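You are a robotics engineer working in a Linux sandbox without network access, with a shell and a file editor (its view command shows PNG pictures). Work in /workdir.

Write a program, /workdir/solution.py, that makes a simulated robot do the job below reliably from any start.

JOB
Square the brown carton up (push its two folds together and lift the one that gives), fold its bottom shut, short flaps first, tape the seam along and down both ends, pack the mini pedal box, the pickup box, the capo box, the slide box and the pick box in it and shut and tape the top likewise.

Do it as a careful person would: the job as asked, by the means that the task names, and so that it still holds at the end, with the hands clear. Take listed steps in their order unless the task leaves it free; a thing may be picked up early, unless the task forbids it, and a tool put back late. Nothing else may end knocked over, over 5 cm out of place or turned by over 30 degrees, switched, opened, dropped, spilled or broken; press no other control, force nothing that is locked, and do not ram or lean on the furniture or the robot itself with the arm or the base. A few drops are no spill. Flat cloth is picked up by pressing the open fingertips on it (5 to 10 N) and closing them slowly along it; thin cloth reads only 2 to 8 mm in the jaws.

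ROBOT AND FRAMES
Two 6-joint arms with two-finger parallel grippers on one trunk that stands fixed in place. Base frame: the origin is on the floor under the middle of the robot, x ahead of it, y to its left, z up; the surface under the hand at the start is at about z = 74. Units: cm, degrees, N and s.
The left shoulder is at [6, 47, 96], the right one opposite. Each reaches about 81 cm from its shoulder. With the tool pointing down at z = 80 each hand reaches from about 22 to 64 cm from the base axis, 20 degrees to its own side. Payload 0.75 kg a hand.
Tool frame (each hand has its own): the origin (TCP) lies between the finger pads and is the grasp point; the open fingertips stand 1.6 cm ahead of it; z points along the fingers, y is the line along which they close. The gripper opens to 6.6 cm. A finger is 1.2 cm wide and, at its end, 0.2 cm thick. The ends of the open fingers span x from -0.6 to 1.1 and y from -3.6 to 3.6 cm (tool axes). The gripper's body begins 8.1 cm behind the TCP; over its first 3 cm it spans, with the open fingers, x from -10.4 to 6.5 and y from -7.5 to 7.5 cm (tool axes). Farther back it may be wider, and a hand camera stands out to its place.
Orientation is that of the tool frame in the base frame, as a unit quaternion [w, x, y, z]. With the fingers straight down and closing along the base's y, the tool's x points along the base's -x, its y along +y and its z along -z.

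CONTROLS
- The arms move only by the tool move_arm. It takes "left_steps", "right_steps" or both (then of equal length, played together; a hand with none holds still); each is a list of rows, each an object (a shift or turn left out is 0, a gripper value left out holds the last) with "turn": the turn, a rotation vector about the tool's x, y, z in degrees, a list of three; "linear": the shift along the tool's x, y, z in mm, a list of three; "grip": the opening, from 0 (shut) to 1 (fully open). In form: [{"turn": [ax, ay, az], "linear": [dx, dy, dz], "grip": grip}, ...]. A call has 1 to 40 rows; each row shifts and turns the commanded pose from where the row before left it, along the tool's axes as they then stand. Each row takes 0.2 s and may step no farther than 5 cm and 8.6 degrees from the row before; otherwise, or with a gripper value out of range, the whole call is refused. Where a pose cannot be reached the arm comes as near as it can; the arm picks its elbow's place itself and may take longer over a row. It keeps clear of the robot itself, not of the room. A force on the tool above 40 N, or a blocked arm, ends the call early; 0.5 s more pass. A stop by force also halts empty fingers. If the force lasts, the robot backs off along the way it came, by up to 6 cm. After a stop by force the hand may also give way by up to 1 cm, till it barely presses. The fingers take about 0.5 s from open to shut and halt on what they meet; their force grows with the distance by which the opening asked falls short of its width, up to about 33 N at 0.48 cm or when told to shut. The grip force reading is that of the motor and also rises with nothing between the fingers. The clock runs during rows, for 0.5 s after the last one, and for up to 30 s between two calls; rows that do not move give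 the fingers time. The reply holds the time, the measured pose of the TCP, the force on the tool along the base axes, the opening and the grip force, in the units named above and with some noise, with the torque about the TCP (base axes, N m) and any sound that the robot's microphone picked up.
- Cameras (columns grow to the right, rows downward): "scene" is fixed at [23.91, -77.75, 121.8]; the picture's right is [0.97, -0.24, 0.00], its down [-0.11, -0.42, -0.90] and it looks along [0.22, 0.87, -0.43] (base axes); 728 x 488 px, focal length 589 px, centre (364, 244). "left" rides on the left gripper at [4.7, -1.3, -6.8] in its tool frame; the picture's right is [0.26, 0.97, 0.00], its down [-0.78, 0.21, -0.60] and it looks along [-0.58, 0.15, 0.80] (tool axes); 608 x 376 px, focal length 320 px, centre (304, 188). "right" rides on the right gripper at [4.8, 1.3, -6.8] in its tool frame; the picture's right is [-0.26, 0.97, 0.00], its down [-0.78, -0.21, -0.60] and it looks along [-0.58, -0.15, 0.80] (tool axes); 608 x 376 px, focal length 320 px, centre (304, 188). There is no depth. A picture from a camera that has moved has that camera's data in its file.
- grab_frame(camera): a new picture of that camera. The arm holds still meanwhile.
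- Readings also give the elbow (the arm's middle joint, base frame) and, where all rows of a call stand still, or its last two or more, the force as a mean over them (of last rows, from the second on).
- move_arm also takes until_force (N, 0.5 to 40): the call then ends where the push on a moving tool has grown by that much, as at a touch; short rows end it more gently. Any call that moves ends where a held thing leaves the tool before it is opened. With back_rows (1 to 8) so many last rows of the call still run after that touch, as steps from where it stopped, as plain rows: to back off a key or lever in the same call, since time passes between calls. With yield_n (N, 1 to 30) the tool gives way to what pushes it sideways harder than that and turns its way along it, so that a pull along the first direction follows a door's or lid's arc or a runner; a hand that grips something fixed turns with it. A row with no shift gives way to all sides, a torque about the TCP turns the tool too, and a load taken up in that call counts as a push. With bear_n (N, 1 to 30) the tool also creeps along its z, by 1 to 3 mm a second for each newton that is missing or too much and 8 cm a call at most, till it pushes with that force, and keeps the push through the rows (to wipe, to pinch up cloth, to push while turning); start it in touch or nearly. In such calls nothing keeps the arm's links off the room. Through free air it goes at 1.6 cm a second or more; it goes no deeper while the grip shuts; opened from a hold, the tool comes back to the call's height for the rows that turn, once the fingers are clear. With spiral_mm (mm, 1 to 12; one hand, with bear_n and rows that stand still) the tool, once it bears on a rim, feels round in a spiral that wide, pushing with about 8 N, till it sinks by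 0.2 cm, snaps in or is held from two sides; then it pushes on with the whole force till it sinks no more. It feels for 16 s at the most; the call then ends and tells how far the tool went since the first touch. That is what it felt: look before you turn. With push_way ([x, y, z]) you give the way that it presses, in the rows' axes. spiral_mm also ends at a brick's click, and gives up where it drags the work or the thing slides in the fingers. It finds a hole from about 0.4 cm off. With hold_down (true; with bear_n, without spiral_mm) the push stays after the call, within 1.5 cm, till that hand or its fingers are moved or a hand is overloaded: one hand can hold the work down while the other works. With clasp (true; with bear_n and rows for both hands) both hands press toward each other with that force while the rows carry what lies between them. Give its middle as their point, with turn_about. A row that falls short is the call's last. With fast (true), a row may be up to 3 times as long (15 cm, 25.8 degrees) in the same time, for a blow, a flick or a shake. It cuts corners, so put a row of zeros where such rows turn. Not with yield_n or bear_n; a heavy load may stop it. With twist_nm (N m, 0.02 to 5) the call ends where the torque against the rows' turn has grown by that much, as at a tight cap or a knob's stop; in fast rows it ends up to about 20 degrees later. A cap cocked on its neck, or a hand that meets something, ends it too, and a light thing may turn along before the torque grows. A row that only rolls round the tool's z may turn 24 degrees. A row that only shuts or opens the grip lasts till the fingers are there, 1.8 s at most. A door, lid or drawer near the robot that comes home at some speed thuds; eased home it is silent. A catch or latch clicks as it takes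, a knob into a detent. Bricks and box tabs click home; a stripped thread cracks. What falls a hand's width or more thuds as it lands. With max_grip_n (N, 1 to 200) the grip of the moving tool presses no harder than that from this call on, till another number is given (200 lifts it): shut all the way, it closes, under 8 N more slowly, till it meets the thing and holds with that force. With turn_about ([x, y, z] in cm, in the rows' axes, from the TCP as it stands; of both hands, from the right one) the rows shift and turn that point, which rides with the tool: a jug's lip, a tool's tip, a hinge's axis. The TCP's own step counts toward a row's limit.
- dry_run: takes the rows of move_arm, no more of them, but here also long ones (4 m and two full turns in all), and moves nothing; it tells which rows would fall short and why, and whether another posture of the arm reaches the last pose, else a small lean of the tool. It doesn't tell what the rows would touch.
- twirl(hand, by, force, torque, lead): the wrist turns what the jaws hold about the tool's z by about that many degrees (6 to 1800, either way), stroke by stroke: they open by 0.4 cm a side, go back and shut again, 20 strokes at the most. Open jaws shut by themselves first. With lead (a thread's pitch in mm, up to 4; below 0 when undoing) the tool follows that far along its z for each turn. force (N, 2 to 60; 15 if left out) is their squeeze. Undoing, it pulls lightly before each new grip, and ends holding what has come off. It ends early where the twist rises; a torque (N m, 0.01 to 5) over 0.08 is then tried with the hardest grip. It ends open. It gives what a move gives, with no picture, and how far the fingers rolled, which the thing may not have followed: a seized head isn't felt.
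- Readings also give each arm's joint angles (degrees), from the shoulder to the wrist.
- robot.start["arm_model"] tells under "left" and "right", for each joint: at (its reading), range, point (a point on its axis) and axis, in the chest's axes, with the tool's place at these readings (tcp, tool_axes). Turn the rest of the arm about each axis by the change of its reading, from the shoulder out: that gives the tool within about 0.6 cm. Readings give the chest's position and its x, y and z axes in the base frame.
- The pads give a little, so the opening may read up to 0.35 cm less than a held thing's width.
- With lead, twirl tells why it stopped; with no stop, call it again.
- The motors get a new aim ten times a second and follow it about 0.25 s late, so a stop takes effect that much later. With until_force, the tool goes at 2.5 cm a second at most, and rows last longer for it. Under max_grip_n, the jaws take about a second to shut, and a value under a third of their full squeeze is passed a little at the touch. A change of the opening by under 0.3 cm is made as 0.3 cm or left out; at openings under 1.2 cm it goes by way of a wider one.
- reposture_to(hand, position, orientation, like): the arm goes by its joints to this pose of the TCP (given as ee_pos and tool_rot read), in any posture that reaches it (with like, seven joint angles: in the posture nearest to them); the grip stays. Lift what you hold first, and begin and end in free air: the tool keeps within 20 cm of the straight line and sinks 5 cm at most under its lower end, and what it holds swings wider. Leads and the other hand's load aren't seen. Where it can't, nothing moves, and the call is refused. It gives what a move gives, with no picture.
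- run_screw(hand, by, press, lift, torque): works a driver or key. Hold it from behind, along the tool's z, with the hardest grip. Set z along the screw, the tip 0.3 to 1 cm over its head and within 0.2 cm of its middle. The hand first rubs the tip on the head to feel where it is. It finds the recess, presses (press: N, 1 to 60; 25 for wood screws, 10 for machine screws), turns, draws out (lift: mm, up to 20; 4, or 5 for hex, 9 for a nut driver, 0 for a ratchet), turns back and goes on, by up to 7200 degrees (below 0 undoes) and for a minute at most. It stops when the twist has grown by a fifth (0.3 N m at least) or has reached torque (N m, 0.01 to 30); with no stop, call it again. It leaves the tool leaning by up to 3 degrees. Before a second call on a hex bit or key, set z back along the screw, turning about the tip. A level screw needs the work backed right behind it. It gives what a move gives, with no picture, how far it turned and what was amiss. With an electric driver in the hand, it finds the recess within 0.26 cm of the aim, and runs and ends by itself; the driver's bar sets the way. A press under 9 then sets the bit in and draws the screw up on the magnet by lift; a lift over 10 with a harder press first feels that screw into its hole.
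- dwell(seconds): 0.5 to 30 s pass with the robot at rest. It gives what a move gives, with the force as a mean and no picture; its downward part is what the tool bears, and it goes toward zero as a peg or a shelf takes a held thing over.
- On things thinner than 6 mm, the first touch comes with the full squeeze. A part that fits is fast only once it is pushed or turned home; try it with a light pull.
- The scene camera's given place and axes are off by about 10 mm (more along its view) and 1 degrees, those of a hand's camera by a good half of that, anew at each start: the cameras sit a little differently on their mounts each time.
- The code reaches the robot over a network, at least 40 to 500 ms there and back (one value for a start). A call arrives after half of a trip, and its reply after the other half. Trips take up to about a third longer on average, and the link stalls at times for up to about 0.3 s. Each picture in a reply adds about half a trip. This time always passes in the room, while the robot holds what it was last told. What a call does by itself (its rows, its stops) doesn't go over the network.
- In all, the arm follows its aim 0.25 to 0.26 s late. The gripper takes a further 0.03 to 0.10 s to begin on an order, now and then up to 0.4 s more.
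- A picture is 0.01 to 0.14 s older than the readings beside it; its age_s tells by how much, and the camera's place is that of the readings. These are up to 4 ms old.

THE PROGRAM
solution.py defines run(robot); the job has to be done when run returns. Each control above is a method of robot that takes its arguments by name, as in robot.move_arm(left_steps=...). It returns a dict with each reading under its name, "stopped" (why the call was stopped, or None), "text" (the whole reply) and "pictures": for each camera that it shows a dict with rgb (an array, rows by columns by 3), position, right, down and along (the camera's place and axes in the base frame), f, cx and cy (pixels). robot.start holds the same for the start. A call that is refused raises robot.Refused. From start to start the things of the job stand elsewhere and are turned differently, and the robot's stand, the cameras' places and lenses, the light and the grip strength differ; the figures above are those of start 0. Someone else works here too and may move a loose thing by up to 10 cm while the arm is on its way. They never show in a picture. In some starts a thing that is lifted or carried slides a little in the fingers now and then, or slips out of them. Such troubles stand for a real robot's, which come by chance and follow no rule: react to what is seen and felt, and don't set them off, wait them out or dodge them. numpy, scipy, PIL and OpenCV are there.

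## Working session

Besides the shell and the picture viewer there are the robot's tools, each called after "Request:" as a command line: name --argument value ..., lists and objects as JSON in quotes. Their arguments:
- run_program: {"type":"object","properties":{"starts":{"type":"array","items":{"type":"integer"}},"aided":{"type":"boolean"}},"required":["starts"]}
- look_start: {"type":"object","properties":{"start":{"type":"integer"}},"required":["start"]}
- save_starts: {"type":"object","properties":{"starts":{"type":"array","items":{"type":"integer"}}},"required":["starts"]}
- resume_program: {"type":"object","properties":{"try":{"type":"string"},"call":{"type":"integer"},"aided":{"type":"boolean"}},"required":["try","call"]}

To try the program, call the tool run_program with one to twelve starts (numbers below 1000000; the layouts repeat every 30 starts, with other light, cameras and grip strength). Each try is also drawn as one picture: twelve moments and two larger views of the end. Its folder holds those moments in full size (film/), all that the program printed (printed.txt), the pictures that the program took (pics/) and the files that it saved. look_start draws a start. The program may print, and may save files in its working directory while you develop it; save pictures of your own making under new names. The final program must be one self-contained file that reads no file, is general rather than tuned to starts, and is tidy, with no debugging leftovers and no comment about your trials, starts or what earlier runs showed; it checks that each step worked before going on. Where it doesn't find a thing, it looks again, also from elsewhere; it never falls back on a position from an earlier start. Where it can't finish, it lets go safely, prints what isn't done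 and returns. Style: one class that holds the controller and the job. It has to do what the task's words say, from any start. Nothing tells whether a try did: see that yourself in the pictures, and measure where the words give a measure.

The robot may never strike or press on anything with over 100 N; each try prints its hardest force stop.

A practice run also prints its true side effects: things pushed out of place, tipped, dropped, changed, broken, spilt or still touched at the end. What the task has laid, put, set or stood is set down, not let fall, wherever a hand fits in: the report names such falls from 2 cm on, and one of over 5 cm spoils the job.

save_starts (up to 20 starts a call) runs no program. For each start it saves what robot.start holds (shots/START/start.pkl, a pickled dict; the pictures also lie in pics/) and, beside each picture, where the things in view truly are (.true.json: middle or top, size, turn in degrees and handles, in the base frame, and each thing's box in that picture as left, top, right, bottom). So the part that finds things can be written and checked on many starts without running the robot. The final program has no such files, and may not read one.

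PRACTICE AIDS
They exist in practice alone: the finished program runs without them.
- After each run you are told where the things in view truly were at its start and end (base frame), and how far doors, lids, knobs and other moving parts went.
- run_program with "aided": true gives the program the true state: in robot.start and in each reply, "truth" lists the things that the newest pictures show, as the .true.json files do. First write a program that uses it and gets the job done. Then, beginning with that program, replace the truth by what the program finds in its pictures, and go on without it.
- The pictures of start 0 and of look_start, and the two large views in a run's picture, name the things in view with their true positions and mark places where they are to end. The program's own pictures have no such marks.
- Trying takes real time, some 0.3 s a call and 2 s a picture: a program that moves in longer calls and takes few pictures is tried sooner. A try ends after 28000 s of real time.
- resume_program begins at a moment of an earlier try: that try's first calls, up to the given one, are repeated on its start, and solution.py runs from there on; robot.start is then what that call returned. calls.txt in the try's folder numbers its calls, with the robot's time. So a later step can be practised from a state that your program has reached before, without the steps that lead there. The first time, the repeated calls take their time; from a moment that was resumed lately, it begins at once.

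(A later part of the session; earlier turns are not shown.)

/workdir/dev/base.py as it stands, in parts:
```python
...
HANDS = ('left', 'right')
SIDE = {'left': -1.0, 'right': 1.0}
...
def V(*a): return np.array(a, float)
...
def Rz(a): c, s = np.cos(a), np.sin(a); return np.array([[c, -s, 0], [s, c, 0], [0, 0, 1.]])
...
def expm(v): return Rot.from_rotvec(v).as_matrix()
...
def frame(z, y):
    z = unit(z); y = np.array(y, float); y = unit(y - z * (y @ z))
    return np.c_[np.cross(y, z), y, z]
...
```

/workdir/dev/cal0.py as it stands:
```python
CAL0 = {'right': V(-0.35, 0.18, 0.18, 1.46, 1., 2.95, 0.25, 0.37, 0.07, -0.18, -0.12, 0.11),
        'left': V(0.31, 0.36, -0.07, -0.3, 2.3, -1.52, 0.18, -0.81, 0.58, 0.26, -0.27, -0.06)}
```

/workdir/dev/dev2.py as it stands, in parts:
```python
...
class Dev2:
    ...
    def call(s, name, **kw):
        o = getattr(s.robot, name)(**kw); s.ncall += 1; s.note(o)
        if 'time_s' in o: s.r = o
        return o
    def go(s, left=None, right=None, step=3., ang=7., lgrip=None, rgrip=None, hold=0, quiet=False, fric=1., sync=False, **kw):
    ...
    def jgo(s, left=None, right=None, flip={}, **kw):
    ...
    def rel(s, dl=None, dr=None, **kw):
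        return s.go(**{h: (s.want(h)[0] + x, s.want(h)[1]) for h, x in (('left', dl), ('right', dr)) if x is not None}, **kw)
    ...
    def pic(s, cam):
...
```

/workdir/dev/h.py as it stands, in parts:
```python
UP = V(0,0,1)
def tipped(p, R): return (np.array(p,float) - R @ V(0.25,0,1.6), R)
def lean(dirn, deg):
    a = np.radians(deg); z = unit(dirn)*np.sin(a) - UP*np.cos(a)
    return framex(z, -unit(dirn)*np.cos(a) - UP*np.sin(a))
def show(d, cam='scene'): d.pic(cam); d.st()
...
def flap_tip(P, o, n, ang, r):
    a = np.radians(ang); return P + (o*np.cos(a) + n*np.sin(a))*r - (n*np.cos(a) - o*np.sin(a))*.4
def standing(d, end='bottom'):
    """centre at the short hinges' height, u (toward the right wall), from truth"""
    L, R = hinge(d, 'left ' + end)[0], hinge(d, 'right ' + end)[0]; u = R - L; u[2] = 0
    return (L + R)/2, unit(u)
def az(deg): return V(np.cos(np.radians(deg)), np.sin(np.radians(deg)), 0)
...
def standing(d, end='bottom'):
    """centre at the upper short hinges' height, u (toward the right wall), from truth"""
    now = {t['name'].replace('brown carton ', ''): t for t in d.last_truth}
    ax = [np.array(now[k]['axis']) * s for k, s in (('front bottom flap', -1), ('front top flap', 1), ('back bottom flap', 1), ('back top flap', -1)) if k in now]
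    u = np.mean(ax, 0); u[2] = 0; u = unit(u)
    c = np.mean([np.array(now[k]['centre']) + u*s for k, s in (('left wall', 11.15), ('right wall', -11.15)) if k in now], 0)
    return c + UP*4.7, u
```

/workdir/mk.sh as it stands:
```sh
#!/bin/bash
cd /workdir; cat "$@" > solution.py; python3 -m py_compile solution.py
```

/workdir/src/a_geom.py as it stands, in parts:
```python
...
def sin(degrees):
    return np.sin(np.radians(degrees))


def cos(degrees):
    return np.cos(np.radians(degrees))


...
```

View /workdir/start0/pics/000_scene.png

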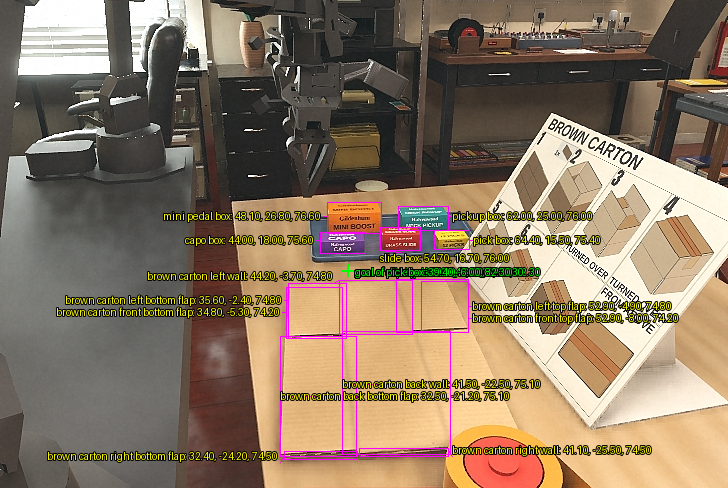

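```bash
cd /workdir; cat tmp/lay.py; ls runs/039_start0 runs/039_start0/film runs/041_start0 runs/041_start0/pics; cat dev/e27.py; cat tmp/g2.py; cat tmp/v.py
```

```text
import json,glob,sys,numpy as np
exec(open('/workdir/src/a_geom.py').read())
np.set_printoptions(precision=1,suppress=True,linewidth=200)
EDGE=[24.5,25,21,22,23,19,19,23,15,17,17,22,19,15,21,24,14,18,14,24,25,14,21,14,19,20,19,24,20,18]
FOOT=[61,62,61,60,60,57,56,59,51,54,54,61,56,52,60,63,51,57,52,64,63,51,58,51,57,56,57,62,58,57]
def things(s):
    T={}
    for f in glob.glob(f'/workdir/shots/{s}/pics/*.true.json'):
        for t in json.load(open(f))['things']: T[t['name'].replace('brown carton ','')]=t
    return T
REL={'mini pedal box':(-6.4,5.8),'pickup box':(7.6,5.8),'capo box':(-9.2,-3.4),'slide box':(1.6,-3.3),'pick box':(11.3,-3.4)}
def tray(T):
    if 'blue order tray' in T: t=T['blue order tray']; return vec(*t['centre']),t['yaw']+90
    k=[k for k in REL if k in T]; y=T[k[0]]['yaw']
    return np.mean([vec(*T[n]['centre'])-yawed(y)@vec(*REL[n],0) for n in k],0),y
def rect(c,y,a,b): return np.array([c[:2]+(yawed(y)@vec(i*a,j*b,0))[:2] for i,j in((1,1),(1,-1),(-1,-1),(-1,1))])
def gap(A,B):
    g=-99
    for P in (A,B):
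        for e in (P[0]-P[1],P[1]-P[2]):
            n=unit(e); a,b=A@n,B@n; g=max(g,a.min()-b.max(),b.min()-a.max())
    return g
if __name__=='__main__':
  for s in range(30):
    T=things(s); tc,ty=tray(T); R=rect(tc,ty,16,9.5); best=[]
    for yaw in (-30,-45,-60,-75,-90):
        b=(99,0,0)
        for x in np.arange(22,52,1.):
            for y in np.arange(-30,15,1.):
                C=rect(vec(x,y,0),yaw,11.4,8.2)
                if C[:,0].min()<max(EDGE[s]-.5,18) or C[:,0].max()>FOOT[s]-1 or gap(C,R)<1.5: continue
                b=min(b,(np.hypot(x-6,y-47),x,y))
        best.append(b)
    D=[np.hypot(*(vec(*T[k]['centre'])-SHOULDER['left'])[:2]) for k in REL if k in T]
    c=T.get('brown carton',{}); print(s,'tray',tc[:2],int(ty),'flat',c.get('centre',[0,0])[:2],c.get('yaw'),'boxD',round(max(D)),[(round(b[0]),int(b[1]),int(b[2])) for b in best])
runs/039_start0:
calls.txt
film
film.png
log.pkl
p137s.png
p145s.png
p152s.png
pics
printed.txt
solution.py
states.pkl

runs/039_start0/film:
00_290s.png
01_290s.png
02_293s.png
03_293s.png
04_293s.png
05_302s.png
06_302s.png
07_310s.png
08_310s.png
09_310s.png
10_310s.png
11_310s.png

runs/041_start0:
calls.txt
film
film.png
pics
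printed.txt
solution.py
survey.pkl

runs/041_start0/pics:
000_left.json
000_left.png
000_right.json
000_right.png
000_scene.json
000_scene.png
002_left.json
002_left.png
003_right.json
003_right.png
006_left.json
006_left.png
007_right.json
007_right.png
010_left.json
010_left.png
011_right.json
011_right.png
014_left.json
014_left.png
015_right.json
015_right.png
017_left.json
017_left.png
018_right.json
018_right.png
021_left.json
021_left.png
022_right.json
022_right.png
025_left.json
025_left.png
026_right.json
026_right.png
028_left.json
028_left.png
029_right.json
029_right.png
def exp(d):
    d.pic('scene'); c, u = standing(d); c = c + UP*.8; t = -u; g = inhand(d); M = np.c_[u, UP, np.cross(UP, u)]
    def go(*W, pic=False, yaw=0, **k):
        d.go(right=[hand_for(c + u*s + UP*z, gun_frame(Rz(np.radians(yaw)) @ t, el), g) for s, z, el in W], step=.8, ang=4, quiet=True, **k)
        print(d.ncall, W[-1], yaw, 'F', np.round(d.r['right_wrist_force']), 'T', d.r['right_ft_torque'])
        if pic: d.pic('scene'); T = d.truth; print('  ', M.T @ (roller(d) - c), 'carton', T['brown carton']['centre'])
    d.rel(dl=-UP*2 + u*.7)
    go((15,-5,88), (14.5,-5,102)); go((13.3,-5,102))
    for s in (12,11,10,9): go((s,-5,102), pic=s==9)
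    for y in (5, 10, -5, -10): go((9.5,-5,102), yaw=y)
    go((9,-5,102)); go((9,-1,102), pic=True)
exec(open('tmp/g1.py').read().split('for ph in')[0])
for ph in (25,45,60):
  g=(G[0],grip_in_gun(-5,ph,.3)[1]@Rz(np.pi))
  for top in (92.6,84.9):
    print('phi',ph,'top',top)
    for c in ((35,-10),(40,-10),(45,-10),(35,-16),(40,-16),(45,-16),(40,-22)):
        print(c,' '.join('%4d:%4d %-6s'%(y,*(margin('right',path(V(*c,top),-az(y),g))+('',))[:2]) for y in (-70,-60,-50,-40,-30,-20)))
import sys, glob, numpy as np, cv2, os
from PIL import Image
sys.path.insert(0,'/workdir/tmp')
from sheet import sheet
cols=int(sys.argv[1]); sc=float(sys.argv[2]); fs=sys.argv[3:]
ims=[]
for f in fs:
    im=np.array(Image.open(f).convert('RGB')); cv2.putText(im,os.path.basename(f)[:-4],(5,20),0,0.6,(255,255,0),2); ims.append(im)
sheet(ims,cols,'/workdir/tmp/s.png',sc)
```

View /workdir/runs/039_start0/film.png

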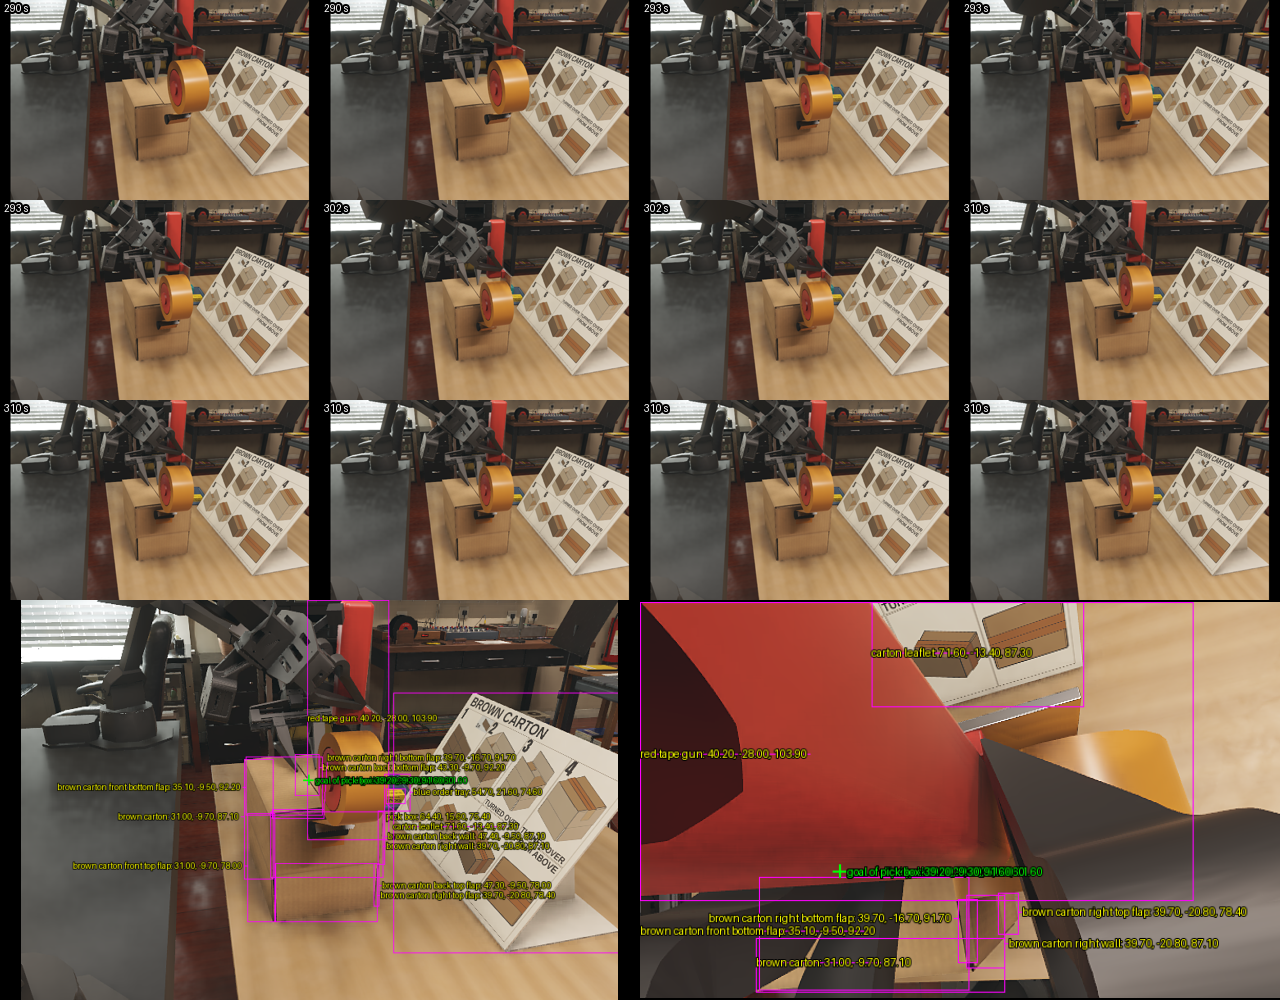

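```bash
cd /workdir; cat tmp/g1.py; cat dev/e24.py dev/e25.py dev/e26.py; cat runs/039_start0/printed.txt | tail -40; cat dev/e16.py dev/e19.py
```

```text
exec(open('dev/base.py').read()); exec(open('dev/h.py').read())
G=grip_in_gun(-5,41,.3); G=(V(-5,-1.8,.3),G[1])
def path(c,t,g,e0=102,e1=30,e2=65):
    W=[(17,-4,e0),(12.5,-5,e0),(12.5,1,e0),(8,1,92),(0,1,75),(-8,1,55),(-12.5,1,e1+5),(-12.5,-4.5,e1),(-14,-4.5,e2),(-17,0,e2)]
    out=[]
    for a,b in zip(W,W[1:]):
        for f in np.linspace(0,1,4,endpoint=False):
            s,z,e=np.array(a)*(1-f)+np.array(b)*f
            out.append(hand_for(c-t*s+UP*z,gun_frame(t,e),g))
    return out
def margin(h,P):
    best=(-99,)
    for flip in (0,1):
        a=ik(h,*P[0])
        if a is None: return (-99,'reach0')
        if flip: a=a+V(0,0,0,np.pi,-2*a[4],np.pi); a[[3,5]]=(a[[3,5]]+np.pi)%(2*np.pi)-np.pi
        m=(99,'')
        for p,R in P:
            a=ik(h,p,R,a)
            if a is None: return (-99,'reach')
            w=p-R[:,2]*20
            m=min(m,(np.degrees(min((a-LIM[:,0]).min(),(LIM[:,1]-a).min())),'lim'),(abs(np.degrees(a[4]))-5,'sing'),((60.6-np.linalg.norm(w-SHOULDER[h]))*4,'far'))
        best=max(best,m)
    return best
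for ph in (41,25):
  g=(G[0],grip_in_gun(-5,ph,.3)[1])
  for top in (92.6,84.9):
    print('phi',ph,'top',top)
    for c in ((35,-10),(40,-10),(45,-10),(35,-18),(40,-18),(45,-18),(35,-2),(40,-2)):
        print(c,' '.join('%4d:%4d %-6s'%(y,*margin('right',path(V(*c,top),-az(y),g))) for y in (-70,-60,-50,-40,-30,-15,0)))
def exp(d):
    d.pic('scene'); c, u = standing(d); c = c + UP*.8; t = -u
    d.jgo(right=(V(34,-36,108), lean(V(1,0,0),0)), quiet=True)
    pick_gun(d); d.rel(dr=UP*12, quiet=True)
    d.jgo(right=hand_for(c + u*21 + UP*0, gun_frame(t, 88), GRIP), flip={'right': False}); d.pic('scene'); g = inhand(d)
    def go(s, z, el=88, **k): d.go(right=hand_for(c + u*s + UP*z, gun_frame(t, el), g), step=1, **k); show(d); inhand(d); words(d)
    go(13.5, -5); go(11.6, -5); go(11.6, -2); go(11.6, 0); go(10.6,.4); go(7,.4); go(4,.4)
def exp(d):
    d.pic('scene'); c, u = standing(d); c = c + UP*.8; t = -u; g = inhand(d)
    def roller():
        t = d.truth['red tape gun']; cc = np.array(t['centre']); hd = np.array(t['handles'][0]); p, R = d.at('right'); w = R.T @ (cc - hd)
        gy = V(0, np.sign(w[1]), 0); gx = unit(V(w[0], 0, w[2])); r = cc + R @ np.c_[gx, gy, np.cross(gx, gy)] @ ROLLER - c
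        return V(r@u, r[2], r@np.cross(UP,u))
    def go(*W, el=88, **k):
        d.go(right=[hand_for(c + u*s + UP*z, gun_frame(t, el), g) for s, z in W], step=.6, quiet=True, **k); d.pic('scene')
        print(d.ncall, W[-1], roller(), 'F', np.round(d.r['right_wrist_force']), 'carton', d.truth['brown carton']['centre'])
    go((10.3,-5)); go((10.3,-3)); go((10.3,-1)); go((10.3,.3)); go((10.6,1.2),(9.8,1.2)); go((9,.7),(8,.5)); go((5,.5)); go((3,.5))
def exp(d):
    d.pic('scene'); c, u = standing(d); c = c + UP*.8; t = -u; g = inhand(d); M = np.c_[u, UP, np.cross(UP, u)]
    def go(*W, pic=True, **k):
        d.go(right=[hand_for(c + u*s + UP*z, gun_frame(t, el), g) for s, z, el in W], step=.8, ang=4, quiet=True, **k)
        if pic: d.pic('scene'); T = d.truth; print(d.ncall, W[-1], M.T @ (roller(d) - c), 'F', np.round(d.r['right_wrist_force']), 'carton', T['brown carton']['centre'], T['front bottom flap']['now'], T['back bottom flap']['now'])
    go((15,-5,88), (14,-5,104), pic=False); go((11.2,-5,104)); go((11.2,-2,104)); go((11.2,.3,104), (10.6,1.2,104), (9.8,1.2,100)); go((9,.7,95), (8,.5,90), (3,.5,90))
    d.rel(dl=UP*3, quiet=True); d.rel(dl=UP*5 + t*15, quiet=True); go((2,.5,90)); go((-3,.5,100)); go((-3,.5,120)); go((-3,.8,135)); go((-3,1.2,150)); go((-3,5,150))
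resumed from /workdir/runs/034_start0/states.pkl 136
   inhand [-5.  -1.8  0.4] phi 41.4 wy 1.6 roller [ 39.9 -23.3  87.4]
#138 l [38.8 -5.4 90.5] err [ 0.2 -0.5  3.4] rot [-3.2 -1.3  0.4] F [-5  7 14] w 2.93 q [-50  33  77 -46  35  69]
139 (14.5, -5, 102) 0 F [ 8.  8. -0.] T [-0.15, 0.18, -0.15]
140 (13.3, -5, 102) 0 F [-7. -6. -8.] T [0.22, -0.15, 0.17]
141 (12, -5, 102) 0 F [-5. -8. -9.] T [0.05, -0.12, 0.14]
142 (11, -5, 102) 0 F [ -7. -13.  -8.] T [-0.33, -0.12, 0.25]
143 (10, -5, 102) 0 F [ -6. -12.  -8.] T [-0.58, -0.12, 0.2]
144 (9, -5, 102) 0 F [ -6. -14.  -7.] T [-0.73, -0.11, 0.21]
   [11.47 -5.73  0.31] carton [31.0, -9.7, 87.1]
146 (9.5, -5, 102) 5 F [ 9.  5. -2.] T [-0.88, 0.22, -0.24]
147 (9.5, -5, 102) 10 F [-10.  -9.  -8.] T [-1.02, 0.15, -0.11]
148 (9.5, -5, 102) -5 F [ -6. -12.  -7.] T [-0.43, -0.04, 0.32]
149 (9.5, -5, 102) -10 F [ -4. -13.  -8.] T [-0.53, -0.03, 0.31]
150 (9, -5, 102) 0 F [ 8.  6. -2.] T [-1.13, 0.12, -0.26]
    ['heard: rip']
151 (9, -1, 102) 0 F [  3.  -3. -13.] T [-0.62, -0.24, 0.14]
   [11.27 -1.78 -0.27] carton [31.0, -9.7, 87.1]
def exp(d):
    d.pic('scene')
    c, u, v, w = carton(d); u = unit(V(u[0],u[1],0)); v = np.cross(UP, u)
    H0 = c + w*8.2 - v*5.05
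    def hand(H, al, yaw=0, depth=2.5, psi=30):
        Q = Rz(np.radians(yaw)) @ expm(-u*np.radians(al))
        return H - Q @ v*depth, Q @ Rz(np.radians(psi)) @ framex(v, u)
    p, R = hand(H0, 0)
    R1 = hand(H0, 12)[1]
    d.jgo(right=(p - v*8 + UP*10, R1), rgrip=.9, flip={'right': False})
    d.go(right=(p - v*8 + UP*.7, R1), sync=True)
    d.go(right=(p, hand(H0, 4)[1]), step=1.5, sync=True)
    d.go(rgrip=0, hold=4); show(d)
    He = V(46,-12,74+18.1)
    def at(f, over): return hand(H0 + (He + UP*5 - H0)*f + UP*7*np.sin(np.pi*f), (90+over)*f, 9*f)
    d.go(right=[at(f, 20) for f in np.linspace(0,.5,9)[1:]], step=1.5); show(d)
    d.go(right=[at(f, 20) for f in np.linspace(.5,1,9)[1:]], step=1.5); show(d)
    d.go(right=hand(He + UP*2, 110, 9), step=1); show(d)
    d.go(right=hand(He + UP*.2, 95, 9), step=1); show(d)
    d.go(rgrip=.6, hold=3); d.rel(dr=-d.want('right')[1][:,2]*10); show(d)
def exp(d):
    G = Rz(np.radians(-99)); u, v = G[:,0], G[:,1]
    def hand(H, al, yaw=0, depth=2.5, psi=30):
        Q = Rz(np.radians(yaw)) @ expm(-u*np.radians(al))
        return H - Q @ v*depth, Q @ Rz(np.radians(psi)) @ framex(v, u)
    H0 = d.want('right')[0] + v*2.5; Y = -45; G2 = Rz(np.radians(Y))
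    He = V(39,-15,74+18.1) + G2 @ V(2.5, 7.8, 0)
    def at(f): return hand(H0 + (He + UP*3 - H0)*f + UP*8*np.sin(np.pi*f), 93*f, -3*(1-f) + (Y+96)*f*f)
    d.go(right=[at(f) for f in np.linspace(0,1,17)[1:]], step=1.5, sync=True)
    d.go(right=hand(He + UP*.1, 93, Y+96), step=1)
    d.go(rgrip=.7, hold=3, quiet=True); d.rel(dr=-d.want('right')[1][:,2]*9, sync=True, quiet=True); show(d)
    c, u = standing(d); f = np.cross(UP, u); print(c, u)
    def at(a, r=6., out=0, up=0):
        H = {}
        for h in HANDS:
            s = SIDE[h]; n = -s*u; R = expm(u*np.radians(8*s)) @ frame(n*np.sin(.45) - UP*np.cos(.45), -u)
            H[h] = tipped(flap_tip(c - n*10.6, UP, n, a, r) - n*out + UP*up, R)
        return H
    d.jgo(**at(0, out=5, up=7), lgrip=0, rgrip=0, flip={'left': False, 'right': False}); d.go(**at(0, out=3), sync=True, quiet=True)
    def to(a0, a1):
        W = [at(a, np.interp(a, [60,120], [6,4.5])) for a in np.linspace(a0,a1,int(abs(a1-a0)/10)+2)]
        d.go(**{h: [w[h] for w in W] for h in HANDS}, step=1, quiet=a1<a0); show(d)
    to(0,150); to(150,40); to(40,150); d.call('dwell', seconds=15); show(d); to(150,40)
```

```bash
cd /workdir; cat dev/e22.py dev/e23.py; cat dev/dev2.py; sed -n 55,128p runs/039_start0/calls.txt | cut -c1-90
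```

```text
def exp(d):
    show(d); c, u = standing(d); f = np.cross(UP, u)
    def at(a):
        H = {}; lam = np.radians(np.interp(a, [90, 140], [24, 3])); r = np.interp(a, [60,120,150], [6,4.5,3.2])
        for h in HANDS:
            s = SIDE[h]; n = -s*u; R = expm(u*np.radians(8)) @ frame(n*np.sin(lam) - UP*np.cos(lam), -u)
            H[h] = tipped(flap_tip(c - n*10.6 + f*1, UP, n, a, r), R)
        return H
    def to(a0, a1):
        W = [at(a) for a in np.linspace(a0,a1,int(abs(a1-a0)/10)+2)]
        d.go(**{h: [w[h] for w in W] for h in HANDS}, step=1, quiet=a1<a0 or a0>50); show(d)
    qs(d, at(175))
    to(40,175); to(175,55)
    for t in (10, 20, 30):
        to(55,175); d.call('dwell', seconds=t); to(175,55)
    d.call('dwell', seconds=20); show(d)
def exp(d):
    d.rel(dl=UP*6+V(0,6,0), dr=UP*7+V(0,-6,0), sync=True, quiet=True); show(d)
    c, u = standing(d); f = np.cross(UP, u); c = c + UP*.4 - u*5
    RL = lean(az(-84), 50); RR = lean(f*.8 - u*.6, 30) @ Rz(np.pi)
    def at(a, r=6.5, out=0, up=0):
        return {h: tipped(flap_tip(c - n*7.8, UP, n, a, r) - n*out + UP*up, R) for h, n, R in (('left', -f, RL), ('right', f, RR))}
    qs(d, at(0, out=2, up=4)); qs(d, at(90))
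    d.jgo(**at(0, out=2, up=4), flip={'left': False, 'right': False}); d.go(**at(0, out=2), sync=True, quiet=True); show(d)
    def to(a0, a1):
        W = [at(a) for a in np.linspace(a0,a1,int(abs(a1-a0)/10)+2)]
        d.go(**{h: [w[h] for w in W] for h in HANDS}, step=1, quiet=a1<a0); show(d)
    to(0,45); to(45,90); to(90,110); d.call('dwell', seconds=10); to(110,15)
    d.rel(dl=UP*4, dr=UP*6-f*6+u*12, sync=True, quiet=True)
    c, u = standing(d); f = np.cross(UP, u); c = c + UP*.4 - u*4; RL = lean(u, 45)
    d.go(left=tipped(c + UP*8.5, RL), lgrip=.9, sync=True)
    d.go(left=tipped(c + UP*4, RL), step=1); show(d)
    d.go(left=tipped(c + UP*.5, RL), lgrip=.45, step=.7); show(d)
    d.go(left=tipped(c - UP*1, RL), step=.7); show(d)
import glob
def camR(p):
    u,_,vt=np.linalg.svd(np.c_[p['right'],p['down'],p['along']]); return u@vt
FRIC = np.radians([0.12, 0.85, 0.45, 0.15, 0.35, 0.3]); BIAS = np.radians([0, 0.2, 0.3, 0, 0, 0])
class Dev2:
    """goal[h]: true joint angles wanted; qc[h]: commanded joint angles"""
    def __init__(s, robot, cal):
        s.robot = robot; s.r = robot.start; s.log = []; s.cal = cal; s.truth = {}; s.states = {}; s.ncall = 0; s.mem = {}
        s.goal = {h: s.q(h) for h in HANDS}; s.cmd = {h: pose(h, s.r) for h in HANDS}
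        s.dir = {h: np.zeros(6) for h in HANDS}; s.trim = {h: np.zeros(6) for h in HANDS}
        if s.r.get('time_s', 1) > 0:
            for f in sorted(glob.glob('/workdir/runs/*/states.pkl'))[::-1]:
                st = pickle.load(open(f, 'rb'))
                k = [k for k in st if abs(k[0] - s.key()[0]) < 0.25 and np.abs(np.array(k[1:]) - s.key()[1:]).max() < 0.15]
                if k:
                    s.goal, s.cmd, s.dir, s.trim, s.mem, s.ncall = st[k[-1]]; print('resumed from', f, s.ncall); break
            else: print('NO STATE FOUND')
        else:
            for h in HANDS:
                a = angles(h, s.r); m = np.array(s.r[h + '_tool_rot']); s.cmd[h] = (s.cmd[h][0], np.diag([-1., 1, -1]))
        s.note(s.r)
    def key(s): return (s.r['time_s'], *s.r['left_ee_pos'], *s.r['right_ee_pos'])
    def note(s, o):
        if o.get('truth'): s.last_truth = o['truth']
        for t in o.get('truth', []): s.truth[t['name'].replace('brown carton ', '')] = t
    def save(s):
        pickle.dump(s.log, open('log.pkl', 'wb')); pickle.dump(s.states, open('states.pkl', 'wb'))
    def q(s, h):
        a = angles(h, s.r); b = ik(h, *pose(h, s.r), a)
        return (a if b is None or np.abs(a - b).max() > 0.01 else b) + np.radians(s.cal[h][:6])
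    def at(s, h): return fk(h, s.q(h))
    def want(s, h): return fk(h, s.goal[h])
    def call(s, name, **kw):
        o = getattr(s.robot, name)(**kw); s.ncall += 1; s.note(o)
        if 'time_s' in o: s.r = o
        return o
    def go(s, left=None, right=None, step=3., ang=7., lgrip=None, rgrip=None, hold=0, quiet=False, fric=1., sync=False, **kw):
        import copy
        ways = {h: (w if isinstance(w, list) else [w]) for h, w in (('left', left), ('right', right)) if w is not None}
        grips = {'left': lgrip, 'right': rgrip}
        m = max([len(w) for w in ways.values()] + [1])
        for h in HANDS:
            if grips[h] is not None and h not in ways: ways[h] = [s.want(h)] * m
        ways = {h: [(np.array(p, float), R) for p, R in w] for h, w in ways.items()}
        n = np.ones(m, int)
        for h, w in ways.items():
            p0, R0 = s.want(h)
            for i, (p, R) in enumerate(w):
                n[i] = max(n[i], np.ceil(np.linalg.norm(p - p0) / step - 1e-6), np.ceil(np.degrees(np.linalg.norm(logm(R0.T @ R))) / ang - 1e-6)); p0, R0 = p, R
        rows = {}; hist = {}
        for h, w in ways.items():
            p0, R0 = s.want(h); a0 = s.goal[h]; pc, Rc = s.cmd[h]; rows[h] = []; hist[h] = []; dr = s.dir[h]
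            for (p, R), k in zip(w, n):
                rv = logm(R0.T @ R)
                for i in range(1, k + 1):
                    a = ik(h, p0 + (p - p0) * i / k, R0 @ expm(rv * i / k), a0)
                    if a is None or (a < LIM[:, 0]).any() or (a > LIM[:, 1]).any():
                        raise RuntimeError(f'unreachable {h} {p} {None if a is None else np.degrees(a)}')
                    dr = np.clip(dr + (a - a0) / np.radians(0.15), -1, 1); a0 = a
                    pn, Rn = fk(h, a - np.radians(s.cal[h][:6]) + fric * dr * FRIC - BIAS + s.trim[h])
                    d = Rc.T @ (pn - pc); t = logm(Rc.T @ Rn)
                    d *= min(1, 4.95 / (np.linalg.norm(d) + 1e-9)); t *= min(1, np.radians(8.5) / (np.linalg.norm(t) + 1e-9))
                    rows[h].append({'linear': [float(x) for x in d * 10], 'turn': [float(x) for x in np.degrees(t)]})
                    pc, Rc = pc + Rc @ d, Rc @ expm(t); hist[h].append((a, (pc, Rc), dr))
                p0, R0 = p, R
            rows[h] += [{} for _ in range(hold)]
            if grips[h] is not None: rows[h][0]['grip'] = float(grips[h])
        N = sum(n) + hold
        for i in range(0, N, 40):
            o = s.call('move_arm', **{h + '_steps': r[i:i + 40] for h, r in rows.items()}, **kw)
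            if o['stopped']: break
        for h in ways: s.goal[h], s.cmd[h], s.dir[h] = hist[h][-1]
        if o['stopped']:
            import re
            k = i + int(re.search(r'row (\d+)', o['stopped']).group(1)); print('STOPPED', o['stopped'][:70])
            for h in HANDS: s.cmd[h] = pose(h, o)
            for h in ways: s.goal[h], _, s.dir[h] = hist[h][min(k, len(hist[h])) - 1]
            if 'left the tool' in o['stopped'] and k < len(hist[h]):
                return s.go(**{h: [fk(h, x[0]) for x in hist[h][k:]] for h in ways}, step=step, ang=ang, quiet=quiet, **kw)
            if 'left the tool' not in o['stopped']:
                for h in ways: s.goal[h] = s.q(h); s.dir[h] = np.zeros(6)
        if sync and not o['stopped']:
            for h in ways: s.cmd[h] = fk(h, s.q(h) - np.radians(s.cal[h][:6]) + fric * s.dir[h] * FRIC - BIAS)
        s.states[s.key()] = copy.deepcopy((s.goal, s.cmd, s.dir, s.trim, s.mem, s.ncall))
        s.log.append({'kind': 'move', 'cmd': dict(s.cmd), 'goal': dict(s.goal), 'dir': dict(s.dir), 'r': {k: v for k, v in o.items() if k != 'pictures'}})
        if not quiet:
            for h in ways:
                p, R = s.at(h); pc, Rc = ways[h][-1]
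                print(f"#{s.ncall} {h[0]}", pc.round(1), 'err', (p - pc).round(1), 'rot', np.degrees(logm(R @ Rc.T)).round(1), 'F', np.round(o[h + '_wrist_force']).astype(int), 'w', o[h + '_grip_width'], 'q', np.degrees(angles(h, o)).round(0).astype(int))
        ex = [l for l in o['text'].split('\n') if not l.startswith(('time_s', 'left_', 'right_', 'chest', 'left joints allow', 'right joints allow', 'stops so far', 'stopped in'))]
        if ex: print('   ', ex)
        if 'out of reach' in o['text']: raise RuntimeError('fell short')
        return o
    def jgo(s, left=None, right=None, flip={}, **kw):
        W = {h: w for h, w in (('left', left), ('right', right)) if w is not None}; A = {}
        for h, (p, R) in W.items():
            a = ik(h, np.array(p, float), R)
            if a is None: raise RuntimeError('unreachable ' + h)
            b = a + V(0, 0, 0, np.pi, -2 * a[4], np.pi); b[[3, 5]] = (b[[3, 5]] + np.pi) % (2 * np.pi) - np.pi
            ok = [x for x in (a, b) if (x > LIM[:, 0]).all() and (x < LIM[:, 1]).all()]
            A[h] = (b if flip[h] else a) if h in flip else min(ok, key=lambda x: np.abs(x - s.goal[h]).sum())
        for h in A:
            if A[h][4] * s.goal[h][4] < 0: s.repost(h, A[h])
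        n = int(max(np.abs(A[h] - s.goal[h]).max() for h in A) / np.radians(5)) + 2
        return s.go(**{h: [fk(h, s.goal[h] + (A[h] - s.goal[h]) * i / n) for i in range(1, n + 1)] for h in A}, sync=True, **kw)
    def repost(s, h, a):
        dr = np.clip((a - s.goal[h]) / np.radians(.15), -1, 1); b = a - np.radians(s.cal[h][:6]) + dr * FRIC - BIAS; p, R = fk(h, b); x, y, z, w = Rot.from_matrix(R).as_quat()
        like = np.insert(np.degrees(b) * V(SIDE[h], 1, 1, SIDE[h], 1, SIDE[h]), 2, 0)
        o = s.call('reposture_to', hand=h, position=p.tolist(), orientation=[float(w), float(x), float(y), float(z)], like=like.tolist())
        s.goal[h], s.cmd[h], s.dir[h] = a, pose(h, o), dr; print('   repost', h, np.degrees(s.q(h) - a).round(1), o['stopped'], [l for l in o['text'].split('\n') if not l.startswith(('time', 'left_', 'right_', 'chest', 'left joints', 'right joints'))])
    def fix(s, *hands, **kw):
        return s.go(**{h: s.want(h) for h in hands}, sync=True, **kw)
    def rel(s, dl=None, dr=None, **kw):
        return s.go(**{h: (s.want(h)[0] + x, s.want(h)[1]) for h, x in (('left', dl), ('right', dr)) if x is not None}, **kw)
    def joints(s, h, p, R, near=None, **kw):
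        a = ik(h, np.array(p, float), R, s.goal[h] if near is None else near); a0 = s.goal[h]
        n = int(np.ceil(np.abs(a - a0).max() / np.radians(5))) + 1
        return s.go(**{h: [fk(h, a0 + (a - a0) * i / n) for i in range(1, n + 1)]}, **kw)
    def pic(s, cam):
        o = s.call('grab_frame', camera=cam); pic = o['pictures'][cam]; C, R = pic['position'], camR(pic)
        if cam != 'scene':
            p, Rt = pose(cam, s.r); y = s.cal[cam]; cp = Rt.T @ (C - p); cR = Rt.T @ R; p, Rt = s.at(cam)
            C, R = p + Rt @ (cp + y[6:9]), Rt @ expm(np.radians(y[9:12])) @ cR
        from PIL import Image
        Image.fromarray(pic['rgb']).save(f'p{s.ncall:03d}{cam[0]}.png')
        s.log.append({'kind': 'pic', 'n': s.ncall, 'cam': cam, 'pic': pic, 'C': C, 'R': R, 'at': {h: s.at(h) for h in HANDS}, 'truth': o.get('truth'), 'r': {k: v for k, v in s.r.items() if k != 'pictures'}})
        return pic
    def st(s):
        T = s.truth; c = T.get('brown carton', {})
        print('   carton', c.get('centre'), 'yaw', c.get('yaw'), 'tilt', c.get('tilt'), 'walls', [T.get(k + ' wall', {}).get('now') for k in ('right', 'back', 'left')],
              'bot', [T.get(k + ' bottom flap', {}).get('now') for k in ('left', 'right', 'front', 'back')], 'top', [T.get(k + ' top flap', {}).get('now') for k in ('left', 'right', 'front', 'back')])
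def run(robot):
    d = Dev2(robot, CAL0)
    try: exp(d)
    except Exception:
        import traceback; print(traceback.format_exc()[-700:])
    d.save()
55 71.1 s grab_frame
56 78.3 s move_arm
57 79.7 s move_arm
58 81.6 s move_arm
59 83.2 s move_arm
60 83.4 s grab_frame
61 87.2 s move_arm
62 87.4 s grab_frame
63 89.9 s move_arm
64 90.1 s grab_frame
65 91.6 s move_arm
66 92.9 s move_arm
67 93.0 s grab_frame
68 94.4 s move_arm
69 96.1 s move_arm
70 97.3 s move_arm
71 97.5 s grab_frame
72 104.6 s move_arm
73 105.9 s move_arm
74 106.0 s grab_frame
75 108.1 s move_arm
76 108.3 s grab_frame
77 110.0 s move_arm
78 110.2 s grab_frame
79 112.3 s move_arm
80 112.4 s grab_frame
81 115.3 s move_arm
82 115.7 s grab_frame
83 119.6 s move_arm
84 119.7 s grab_frame
85 123.3 s move_arm
86 123.4 s grab_frame
87 128.4 s move_arm
88 128.5 s grab_frame
89 132.6 s move_arm
90 132.7 s grab_frame
91 136.4 s move_arm
92 136.6 s grab_frame
93 147.5 s dwell
94 151.0 s move_arm
95 151.2 s grab_frame
96 154.9 s move_arm
97 155.0 s grab_frame
98 175.9 s dwell
99 179.4 s move_arm
100 179.6 s grab_frame
101 183.3 s move_arm
102 183.4 s grab_frame
103 214.3 s dwell
104 218.0 s move_arm
105 219.5 s move_arm
106 219.6 s grab_frame
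107 227.2 s move_arm
108 228.3 s move_arm
109 228.5 s grab_frame
110 231.8 s move_arm
111 232.1 s grab_frame
112 235.2 s move_arm
113 235.4 s grab_frame
114 237.1 s move_arm
115 237.3 s grab_frame
116 248.2 s dwell
117 253.0 s move_arm
118 253.2 s grab_frame
119 255.1 s move_arm
120 256.6 s move_arm
121 258.2 s move_arm
122 258.4 s grab_frame
123 260.3 s move_arm
124 260.5 s grab_frame
125 262.0 s move_arm
126 262.1 s grab_frame
127 269.9 s move_arm
128 272.6 s move_arm
```

```bash
cd /workdir; for r in 029 030 031 032 033; do echo == $r; grep -E "carton|resumed" runs/${r}_start0/printed.txt | sed 's/   carton//' | cut -c1-200; done; cat dev/e20.py dev/e21.py
```

```text
== 029
resumed from /workdir/runs/026_start0/states.pkl 59
== 030
resumed from /workdir/runs/029_start0/states.pkl 62
 [28.3, -19.9, 87.1] yaw -64.0 tilt 90 walls [72.2, 107.8, 72.2] bot [0.4, -0.0, 0.1, 0.7] top [0.0, 0.0, 0.8, 0.4]
 [29.4, -22.0, 87.1] yaw -62.0 tilt 90 walls [87.5, 92.5, 87.5] bot [128.1, 129.1, -1.4, -1.4] top [0.0, 0.0, 0.8, 1.4]
 [29.3, -22.0, 87.1] yaw -62.0 tilt 90 walls [87.5, 92.5, 87.5] bot [69.4, 70.2, -1.4, -1.4] top [0.0, 0.0, 0.6, 0.5]
 [29.3, -21.8, 87.1] yaw -62.0 tilt 90 walls [87.2, 92.8, 87.2] bot [128.0, 129.0, -1.4, -1.4] top [0.0, 0.0, 0.0, 1.1]
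 [29.3, -21.8, 87.1] yaw -62.0 tilt 90 walls [87.2, 92.8, 87.2] bot [127.9, 129.0, -1.4, -1.4] top [0.0, 0.0, -0.0, 1.1]
 [29.3, -22.0, 87.1] yaw -63.0 tilt 90 walls [87.6, 92.4, 87.6] bot [76.7, 77.7, -1.4, -1.4] top [0.0, 0.0, 0.6, 0.5]
== 031
resumed from /workdir/runs/030_start0/states.pkl 76
 [29.3, -22.0, 87.1] yaw -63.0 tilt 90 walls [87.6, 92.4, 87.6] bot [76.7, 77.7, -1.4, -1.4] top [0.0, 0.0, 0.6, 0.5]
 [29.3, -22.0, 87.1] yaw -63.0 tilt 90 walls [87.6, 92.4, 87.6] bot [76.7, 77.7, -1.4, -0.1] top [0.0, 0.0, 0.6, 0.5]
 [33.4, -22.9, 87.1] yaw -53.0 tilt 90 walls [89.9, 90.1, 89.9] bot [77.2, 77.8, 12.2, 12.3] top [0.0, 0.0, -2.9, 4.3]
 [35.6, -21.5, 87.6] yaw -54.0 tilt 93 walls [89.9, 90.1, 89.9] bot [77.8, 78.0, 8.0, 12.3] top [-0.4, 0.7, -1.5, 15.0]
 [35.8, -21.2, 87.4] yaw -55.0 tilt 92 walls [89.9, 90.1, 89.9] bot [78.3, 78.5, 8.5, 12.7] top [-0.4, 0.7, -1.5, 12.9]
 [35.5, -20.9, 87.2] yaw -56.0 tilt 91 walls [89.6, 90.4, 89.6] bot [76.7, 78.4, 7.8, 11.1] top [-0.4, 0.6, -1.4, 10.6]
 [36.4, -20.5, 87.3] yaw -56.0 tilt 91 walls [89.6, 90.4, 89.6] bot [76.7, 78.1, 1.6, 10.8] top [-0.4, 0.6, -1.4, 13.0]
 [35.6, -20.8, 87.1] yaw -55.0 tilt 90 walls [87.8, 92.2, 87.8] bot [76.6, 77.7, 1.3, 1.4] top [-0.4, 0.6, -1.2, 4.3]
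 [35.6, -20.8, 87.1] yaw -55.0 tilt 90 walls [87.8, 92.2, 87.8] bot [85.7, 77.7, 1.2, 1.3] top [-0.4, 0.6, -1.2, 4.3]
 [35.6, -20.8, 87.1] yaw -55.0 tilt 90 walls [87.8, 92.2, 87.8] bot [96.7, 77.7, 1.2, 1.3] top [-0.4, 0.6, -1.2, 4.3]
== 032
resumed from /workdir/runs/028_start0/states.pkl 85
 [30.5, -9.2, 87.1] yaw -90.0 tilt 90 walls [87.5, 92.5, 87.5] bot [68.1, 68.5, -1.5, -1.5] top [0.0, 0.0, 1.5, -0.2]
 [30.4, -9.1, 87.1] yaw -90.0 tilt 90 walls [87.0, 93.0, 87.0] bot [153.1, 152.3, -1.4, -1.4] top [0.0, 0.0, 1.7, -0.0]
 [30.4, -9.2, 87.1] yaw -90.0 tilt 90 walls [87.6, 92.4, 87.6] bot [82.5, 82.5, -1.4, -1.4] top [0.0, 0.0, 0.9, 0.6]
 [30.2, -9.0, 87.1] yaw -90.0 tilt 90 walls [86.6, 93.4, 86.6] bot [153.3, 151.9, -1.3, -1.4] top [0.0, 0.0, 1.3, 0.6]
 [30.3, -9.2, 87.1] yaw -91.0 tilt 90 walls [87.5, 92.5, 87.5] bot [101.3, 101.6, -1.3, -1.3] top [0.0, 0.0, 0.6, 1.3]
 [30.0, -8.9, 87.1] yaw -90.0 tilt 90 walls [86.3, 93.7, 86.3] bot [153.5, 152.0, -1.3, -1.3] top [0.0, 0.0, 1.4, 0.8]
 [30.1, -9.1, 87.1] yaw -91.0 tilt 90 walls [87.6, 92.4, 87.6] bot [99.5, 99.6, -1.3, -1.3] top [0.0, 0.0, 0.7, 1.3]
 [29.8, -8.9, 87.1] yaw -91.0 tilt 90 walls [86.6, 93.4, 86.6] bot [153.7, 151.9, -1.3, -1.3] top [0.0, 0.0, 1.8, 0.5]
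 [29.9, -9.1, 87.1] yaw -91.0 tilt 90 walls [87.5, 92.5, 87.5] bot [103.0, 103.5, -1.2, -1.2] top [0.0, 0.0, 0.6, 1.2]
 [29.9, -9.1, 87.1] yaw -91.0 tilt 90 walls [87.5, 92.5, 87.5] bot [103.0, 103.5, -1.2, -1.2] top [0.0, 0.0, 0.6, 1.2]
== 033
resumed from /workdir/runs/032_start0/states.pkl 104
 [29.9, -9.1, 87.1] yaw -91.0 tilt 90 walls [87.5, 92.5, 87.5] bot [103.0, 103.5, -1.2, -1.2] top [0.0, 0.0, 0.6, 1.2]
 [29.9, -9.1, 87.1] yaw -91.0 tilt 90 walls [87.5, 92.5, 87.5] bot [103.0, 103.5, -1.2, -1.1] top [0.0, 0.0, 0.6, 1.2]
 [30.6, -9.5, 87.1] yaw -88.0 tilt 90 walls [87.6, 92.4, 87.6] bot [95.7, 94.1, 42.9, 43.5] top [0.0, 0.0, 0.5, 1.2]
 [30.9, -9.8, 87.1] yaw -88.0 tilt 90 walls [88.7, 91.4, 88.6] bot [93.5, 92.2, 85.4, 85.0] top [0.0, 0.0, -0.7, 3.5]
 [31.6, -9.8, 87.1] yaw -88.0 tilt 90 walls [88.7, 91.3, 88.7] bot [96.5, 93.8, 90.6, 90.5] top [0.0, 0.0, -5.4, 8.3]
 [30.8, -9.8, 87.1] yaw -88.0 tilt 90 walls [88.4, 91.6, 88.4] bot [93.5, 92.2, 53.4, 53.3] top [0.0, 0.0, 0.4, 1.8]
 [30.8, -9.8, 87.1] yaw -88.0 tilt 90 walls [88.4, 91.6, 88.4] bot [93.5, 92.2, 53.4, 53.3] top [0.0, 0.0, 0.4, 1.8]
 [31.0, -9.7, 87.1] yaw -87.0 tilt 90 walls [87.9, 92.1, 87.9] bot [93.4, 92.2, 77.0, 76.4] top [0.0, 0.0, 0.4, 1.7]
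 [31.0, -9.7, 87.1] yaw -87.0 tilt 90 walls [87.9, 92.1, 87.9] bot [93.4, 92.2, 87.2, 86.6] top [0.0, 0.0, 0.4, 1.7]
def exp(d):
    u = Rz(np.radians(-48))[:,0]; p, R = d.want('right'); R2 = R
    d.go(right=[(p + UP*3 - u*2, R), (p + UP*7.5 - u*1, Rz(-.2) @ R), (p + UP*8.5 + V(-6,-4,0), Rz(-.5) @ R), (p + UP*9 + V(-3,-15,0), R)], sync=True); show(d)
    c, u = standing(d); f = np.cross(UP, u); print(c, u)
    def at(a, r=6., out=0, up=0):
        H = {}
        for h in HANDS:
            s = SIDE[h]; n = -s*u; R = expm(u*np.radians(8)) @ frame(n*np.sin(.45) - UP*np.cos(.45), -u)
            H[h] = tipped(flap_tip(c - n*10.6, UP, n, a, r) - n*out + UP*up, R)
        return H
    d.jgo(**at(0, out=5, up=7), lgrip=0, rgrip=0, flip={'left': False, 'right': False}); d.go(**at(0, out=3), sync=True, quiet=True)
    def to(a0, a1):
        W = [at(a, np.interp(a, [60,120], [6,4.5])) for a in np.linspace(a0,a1,int(abs(a1-a0)/10)+2)]
        d.go(**{h: [w[h] for w in W] for h in HANDS}, step=1, quiet=a1<a0); show(d)
    to(0,150); to(150,40); to(40,150); d.call('dwell', seconds=15); show(d); to(150,40)
def exp(d):
    d.rel(dl=UP*6+V(-3,6,0), dr=UP*7+V(0,-6,0), sync=True, quiet=True); show(d)
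    c, u = standing(d); f = np.cross(UP, u); c = c + UP*.4 - u*4
    RL = lean(u, 45); RR = lean(f, 35) @ Rz(np.pi)
    def at(a, r=6.5, out=0, up=0):
        return {h: tipped(flap_tip(c - n*7.8, UP, n, a, r) - n*out + UP*up, R) for h, n, R in (('left', -f, RL), ('right', f, RR))}
    qs(d, at(0, out=3, up=5)); qs(d, at(90))
    d.jgo(**at(0, out=3, up=5), flip={'left': False, 'right': False}); d.go(**at(0, out=2), sync=True, quiet=True); show(d)
    def to(a0, a1):
        W = [at(a) for a in np.linspace(a0,a1,int(abs(a1-a0)/10)+2)]
        d.go(**{h: [w[h] for w in W] for h in HANDS}, step=1, quiet=a1<a0); show(d)
    to(0,30); to(30,60); to(60,100); d.call('dwell', seconds=15); show(d); to(100,15)
    d.rel(dl=UP*4, dr=UP*6-f*12, sync=True, quiet=True)
    c, u = standing(d); f = np.cross(UP, u); c = c + UP*.4 - u*4; RL = lean(u, 45)
    d.go(left=tipped(c + UP*8.5, RL), lgrip=.75, sync=True)
    d.go(left=tipped(c + UP*3, RL), step=1); show(d)
    d.go(left=tipped(c + UP*.5, RL), lgrip=.45, step=.7); show(d)
    d.go(left=tipped(c - UP*1, RL), step=.7); show(d)
```

```bash
cd /workdir; cat > dev/e29.py <<'EOF'
def exp(d):
    def quiet(): d.pic('scene')
    def shorts(lam_end, first=False):
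        quiet(); c, u = standing(d); f = np.cross(UP, u)
        def at(a, up=0):
            H = {}; lam = np.radians(lam_end); r = np.interp(a, [60,120,150], [6,4.5,3.2])
            for h in HANDS:
                s = SIDE[h]; n = -s*u; R = expm(u*np.radians(8)) @ frame(n*np.sin(lam) - UP*np.cos(lam), -u)
                H[h] = tipped(flap_tip(c - n*10.6 + f*1, UP, n, a, r) + UP*up, R)
            return H
        def to(a0, a1):
            W = [at(a) for a in np.linspace(a0,a1,int(abs(a1-a0)/10)+2)]
            d.go(**{h: [w[h] for w in W] for h in HANDS}, step=1, quiet=True)
        if not first: d.jgo(**at(40, 7), flip={'left': False, 'right': False}, quiet=True); d.go(**at(40), quiet=True)
        to(40,155); d.call('dwell', seconds=10); show(d); to(155,55)
        d.rel(dl=UP*6+V(0,6,0), dr=UP*7+V(0,-6,0), sync=True, quiet=True); show(d)
    def longs():
        c, u = standing(d); f = np.cross(UP, u); c = c + UP*.4 - u*5
        RL = lean(az(-84), 50); RR = lean(f*.8 - u*.6, 30) @ Rz(np.pi)
        def at(a, r=6.5, out=0, up=0):
            return {h: tipped(flap_tip(c - n*7.8, UP, n, a, r) - n*out + UP*up, R) for h, n, R in (('left', -f, RL), ('right', f, RR))}
        d.jgo(**at(0, out=2, up=5), flip={'left': False, 'right': False}, quiet=True); d.go(**at(0, out=2), sync=True, quiet=True)
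        def to(a0, a1):
            W = [at(a) for a in np.linspace(a0,a1,int(abs(a1-a0)/10)+2)]
            d.go(**{h: [w[h] for w in W] for h in HANDS}, step=1, quiet=True)
        to(0,40); show(d); d.call('dwell', seconds=3); show(d); ok = d.truth['front bottom flap']['now'] > 33; to(40,0); d.go(**at(0, out=2), quiet=True); d.go(**at(0, out=2, up=6), quiet=True)
        return ok
    for i, lam in enumerate((22, 19.5, 17)):
        print('lam', lam); shorts(lam, i == 0)
        if longs(): break
EOF
./mk.sh dev/base.py dev/cal0.py dev/dev2.py dev/h.py dev/e29.py; python tmp/mock.py 039 85 2>&1 | tail -5
```

```text
Traceback (most recent call last):
  File "/workdir/tmp/mock.py", line 5, in <module>
    st=pickle.load(open(run+'/states.pkl','rb')); key=[k for k in st if st[k][5]==n][-1]
                                                      ~~~~~~~~~~~~~~~~~~~~~~~~~~~~~~^^^^
IndexError: list index out of range
```

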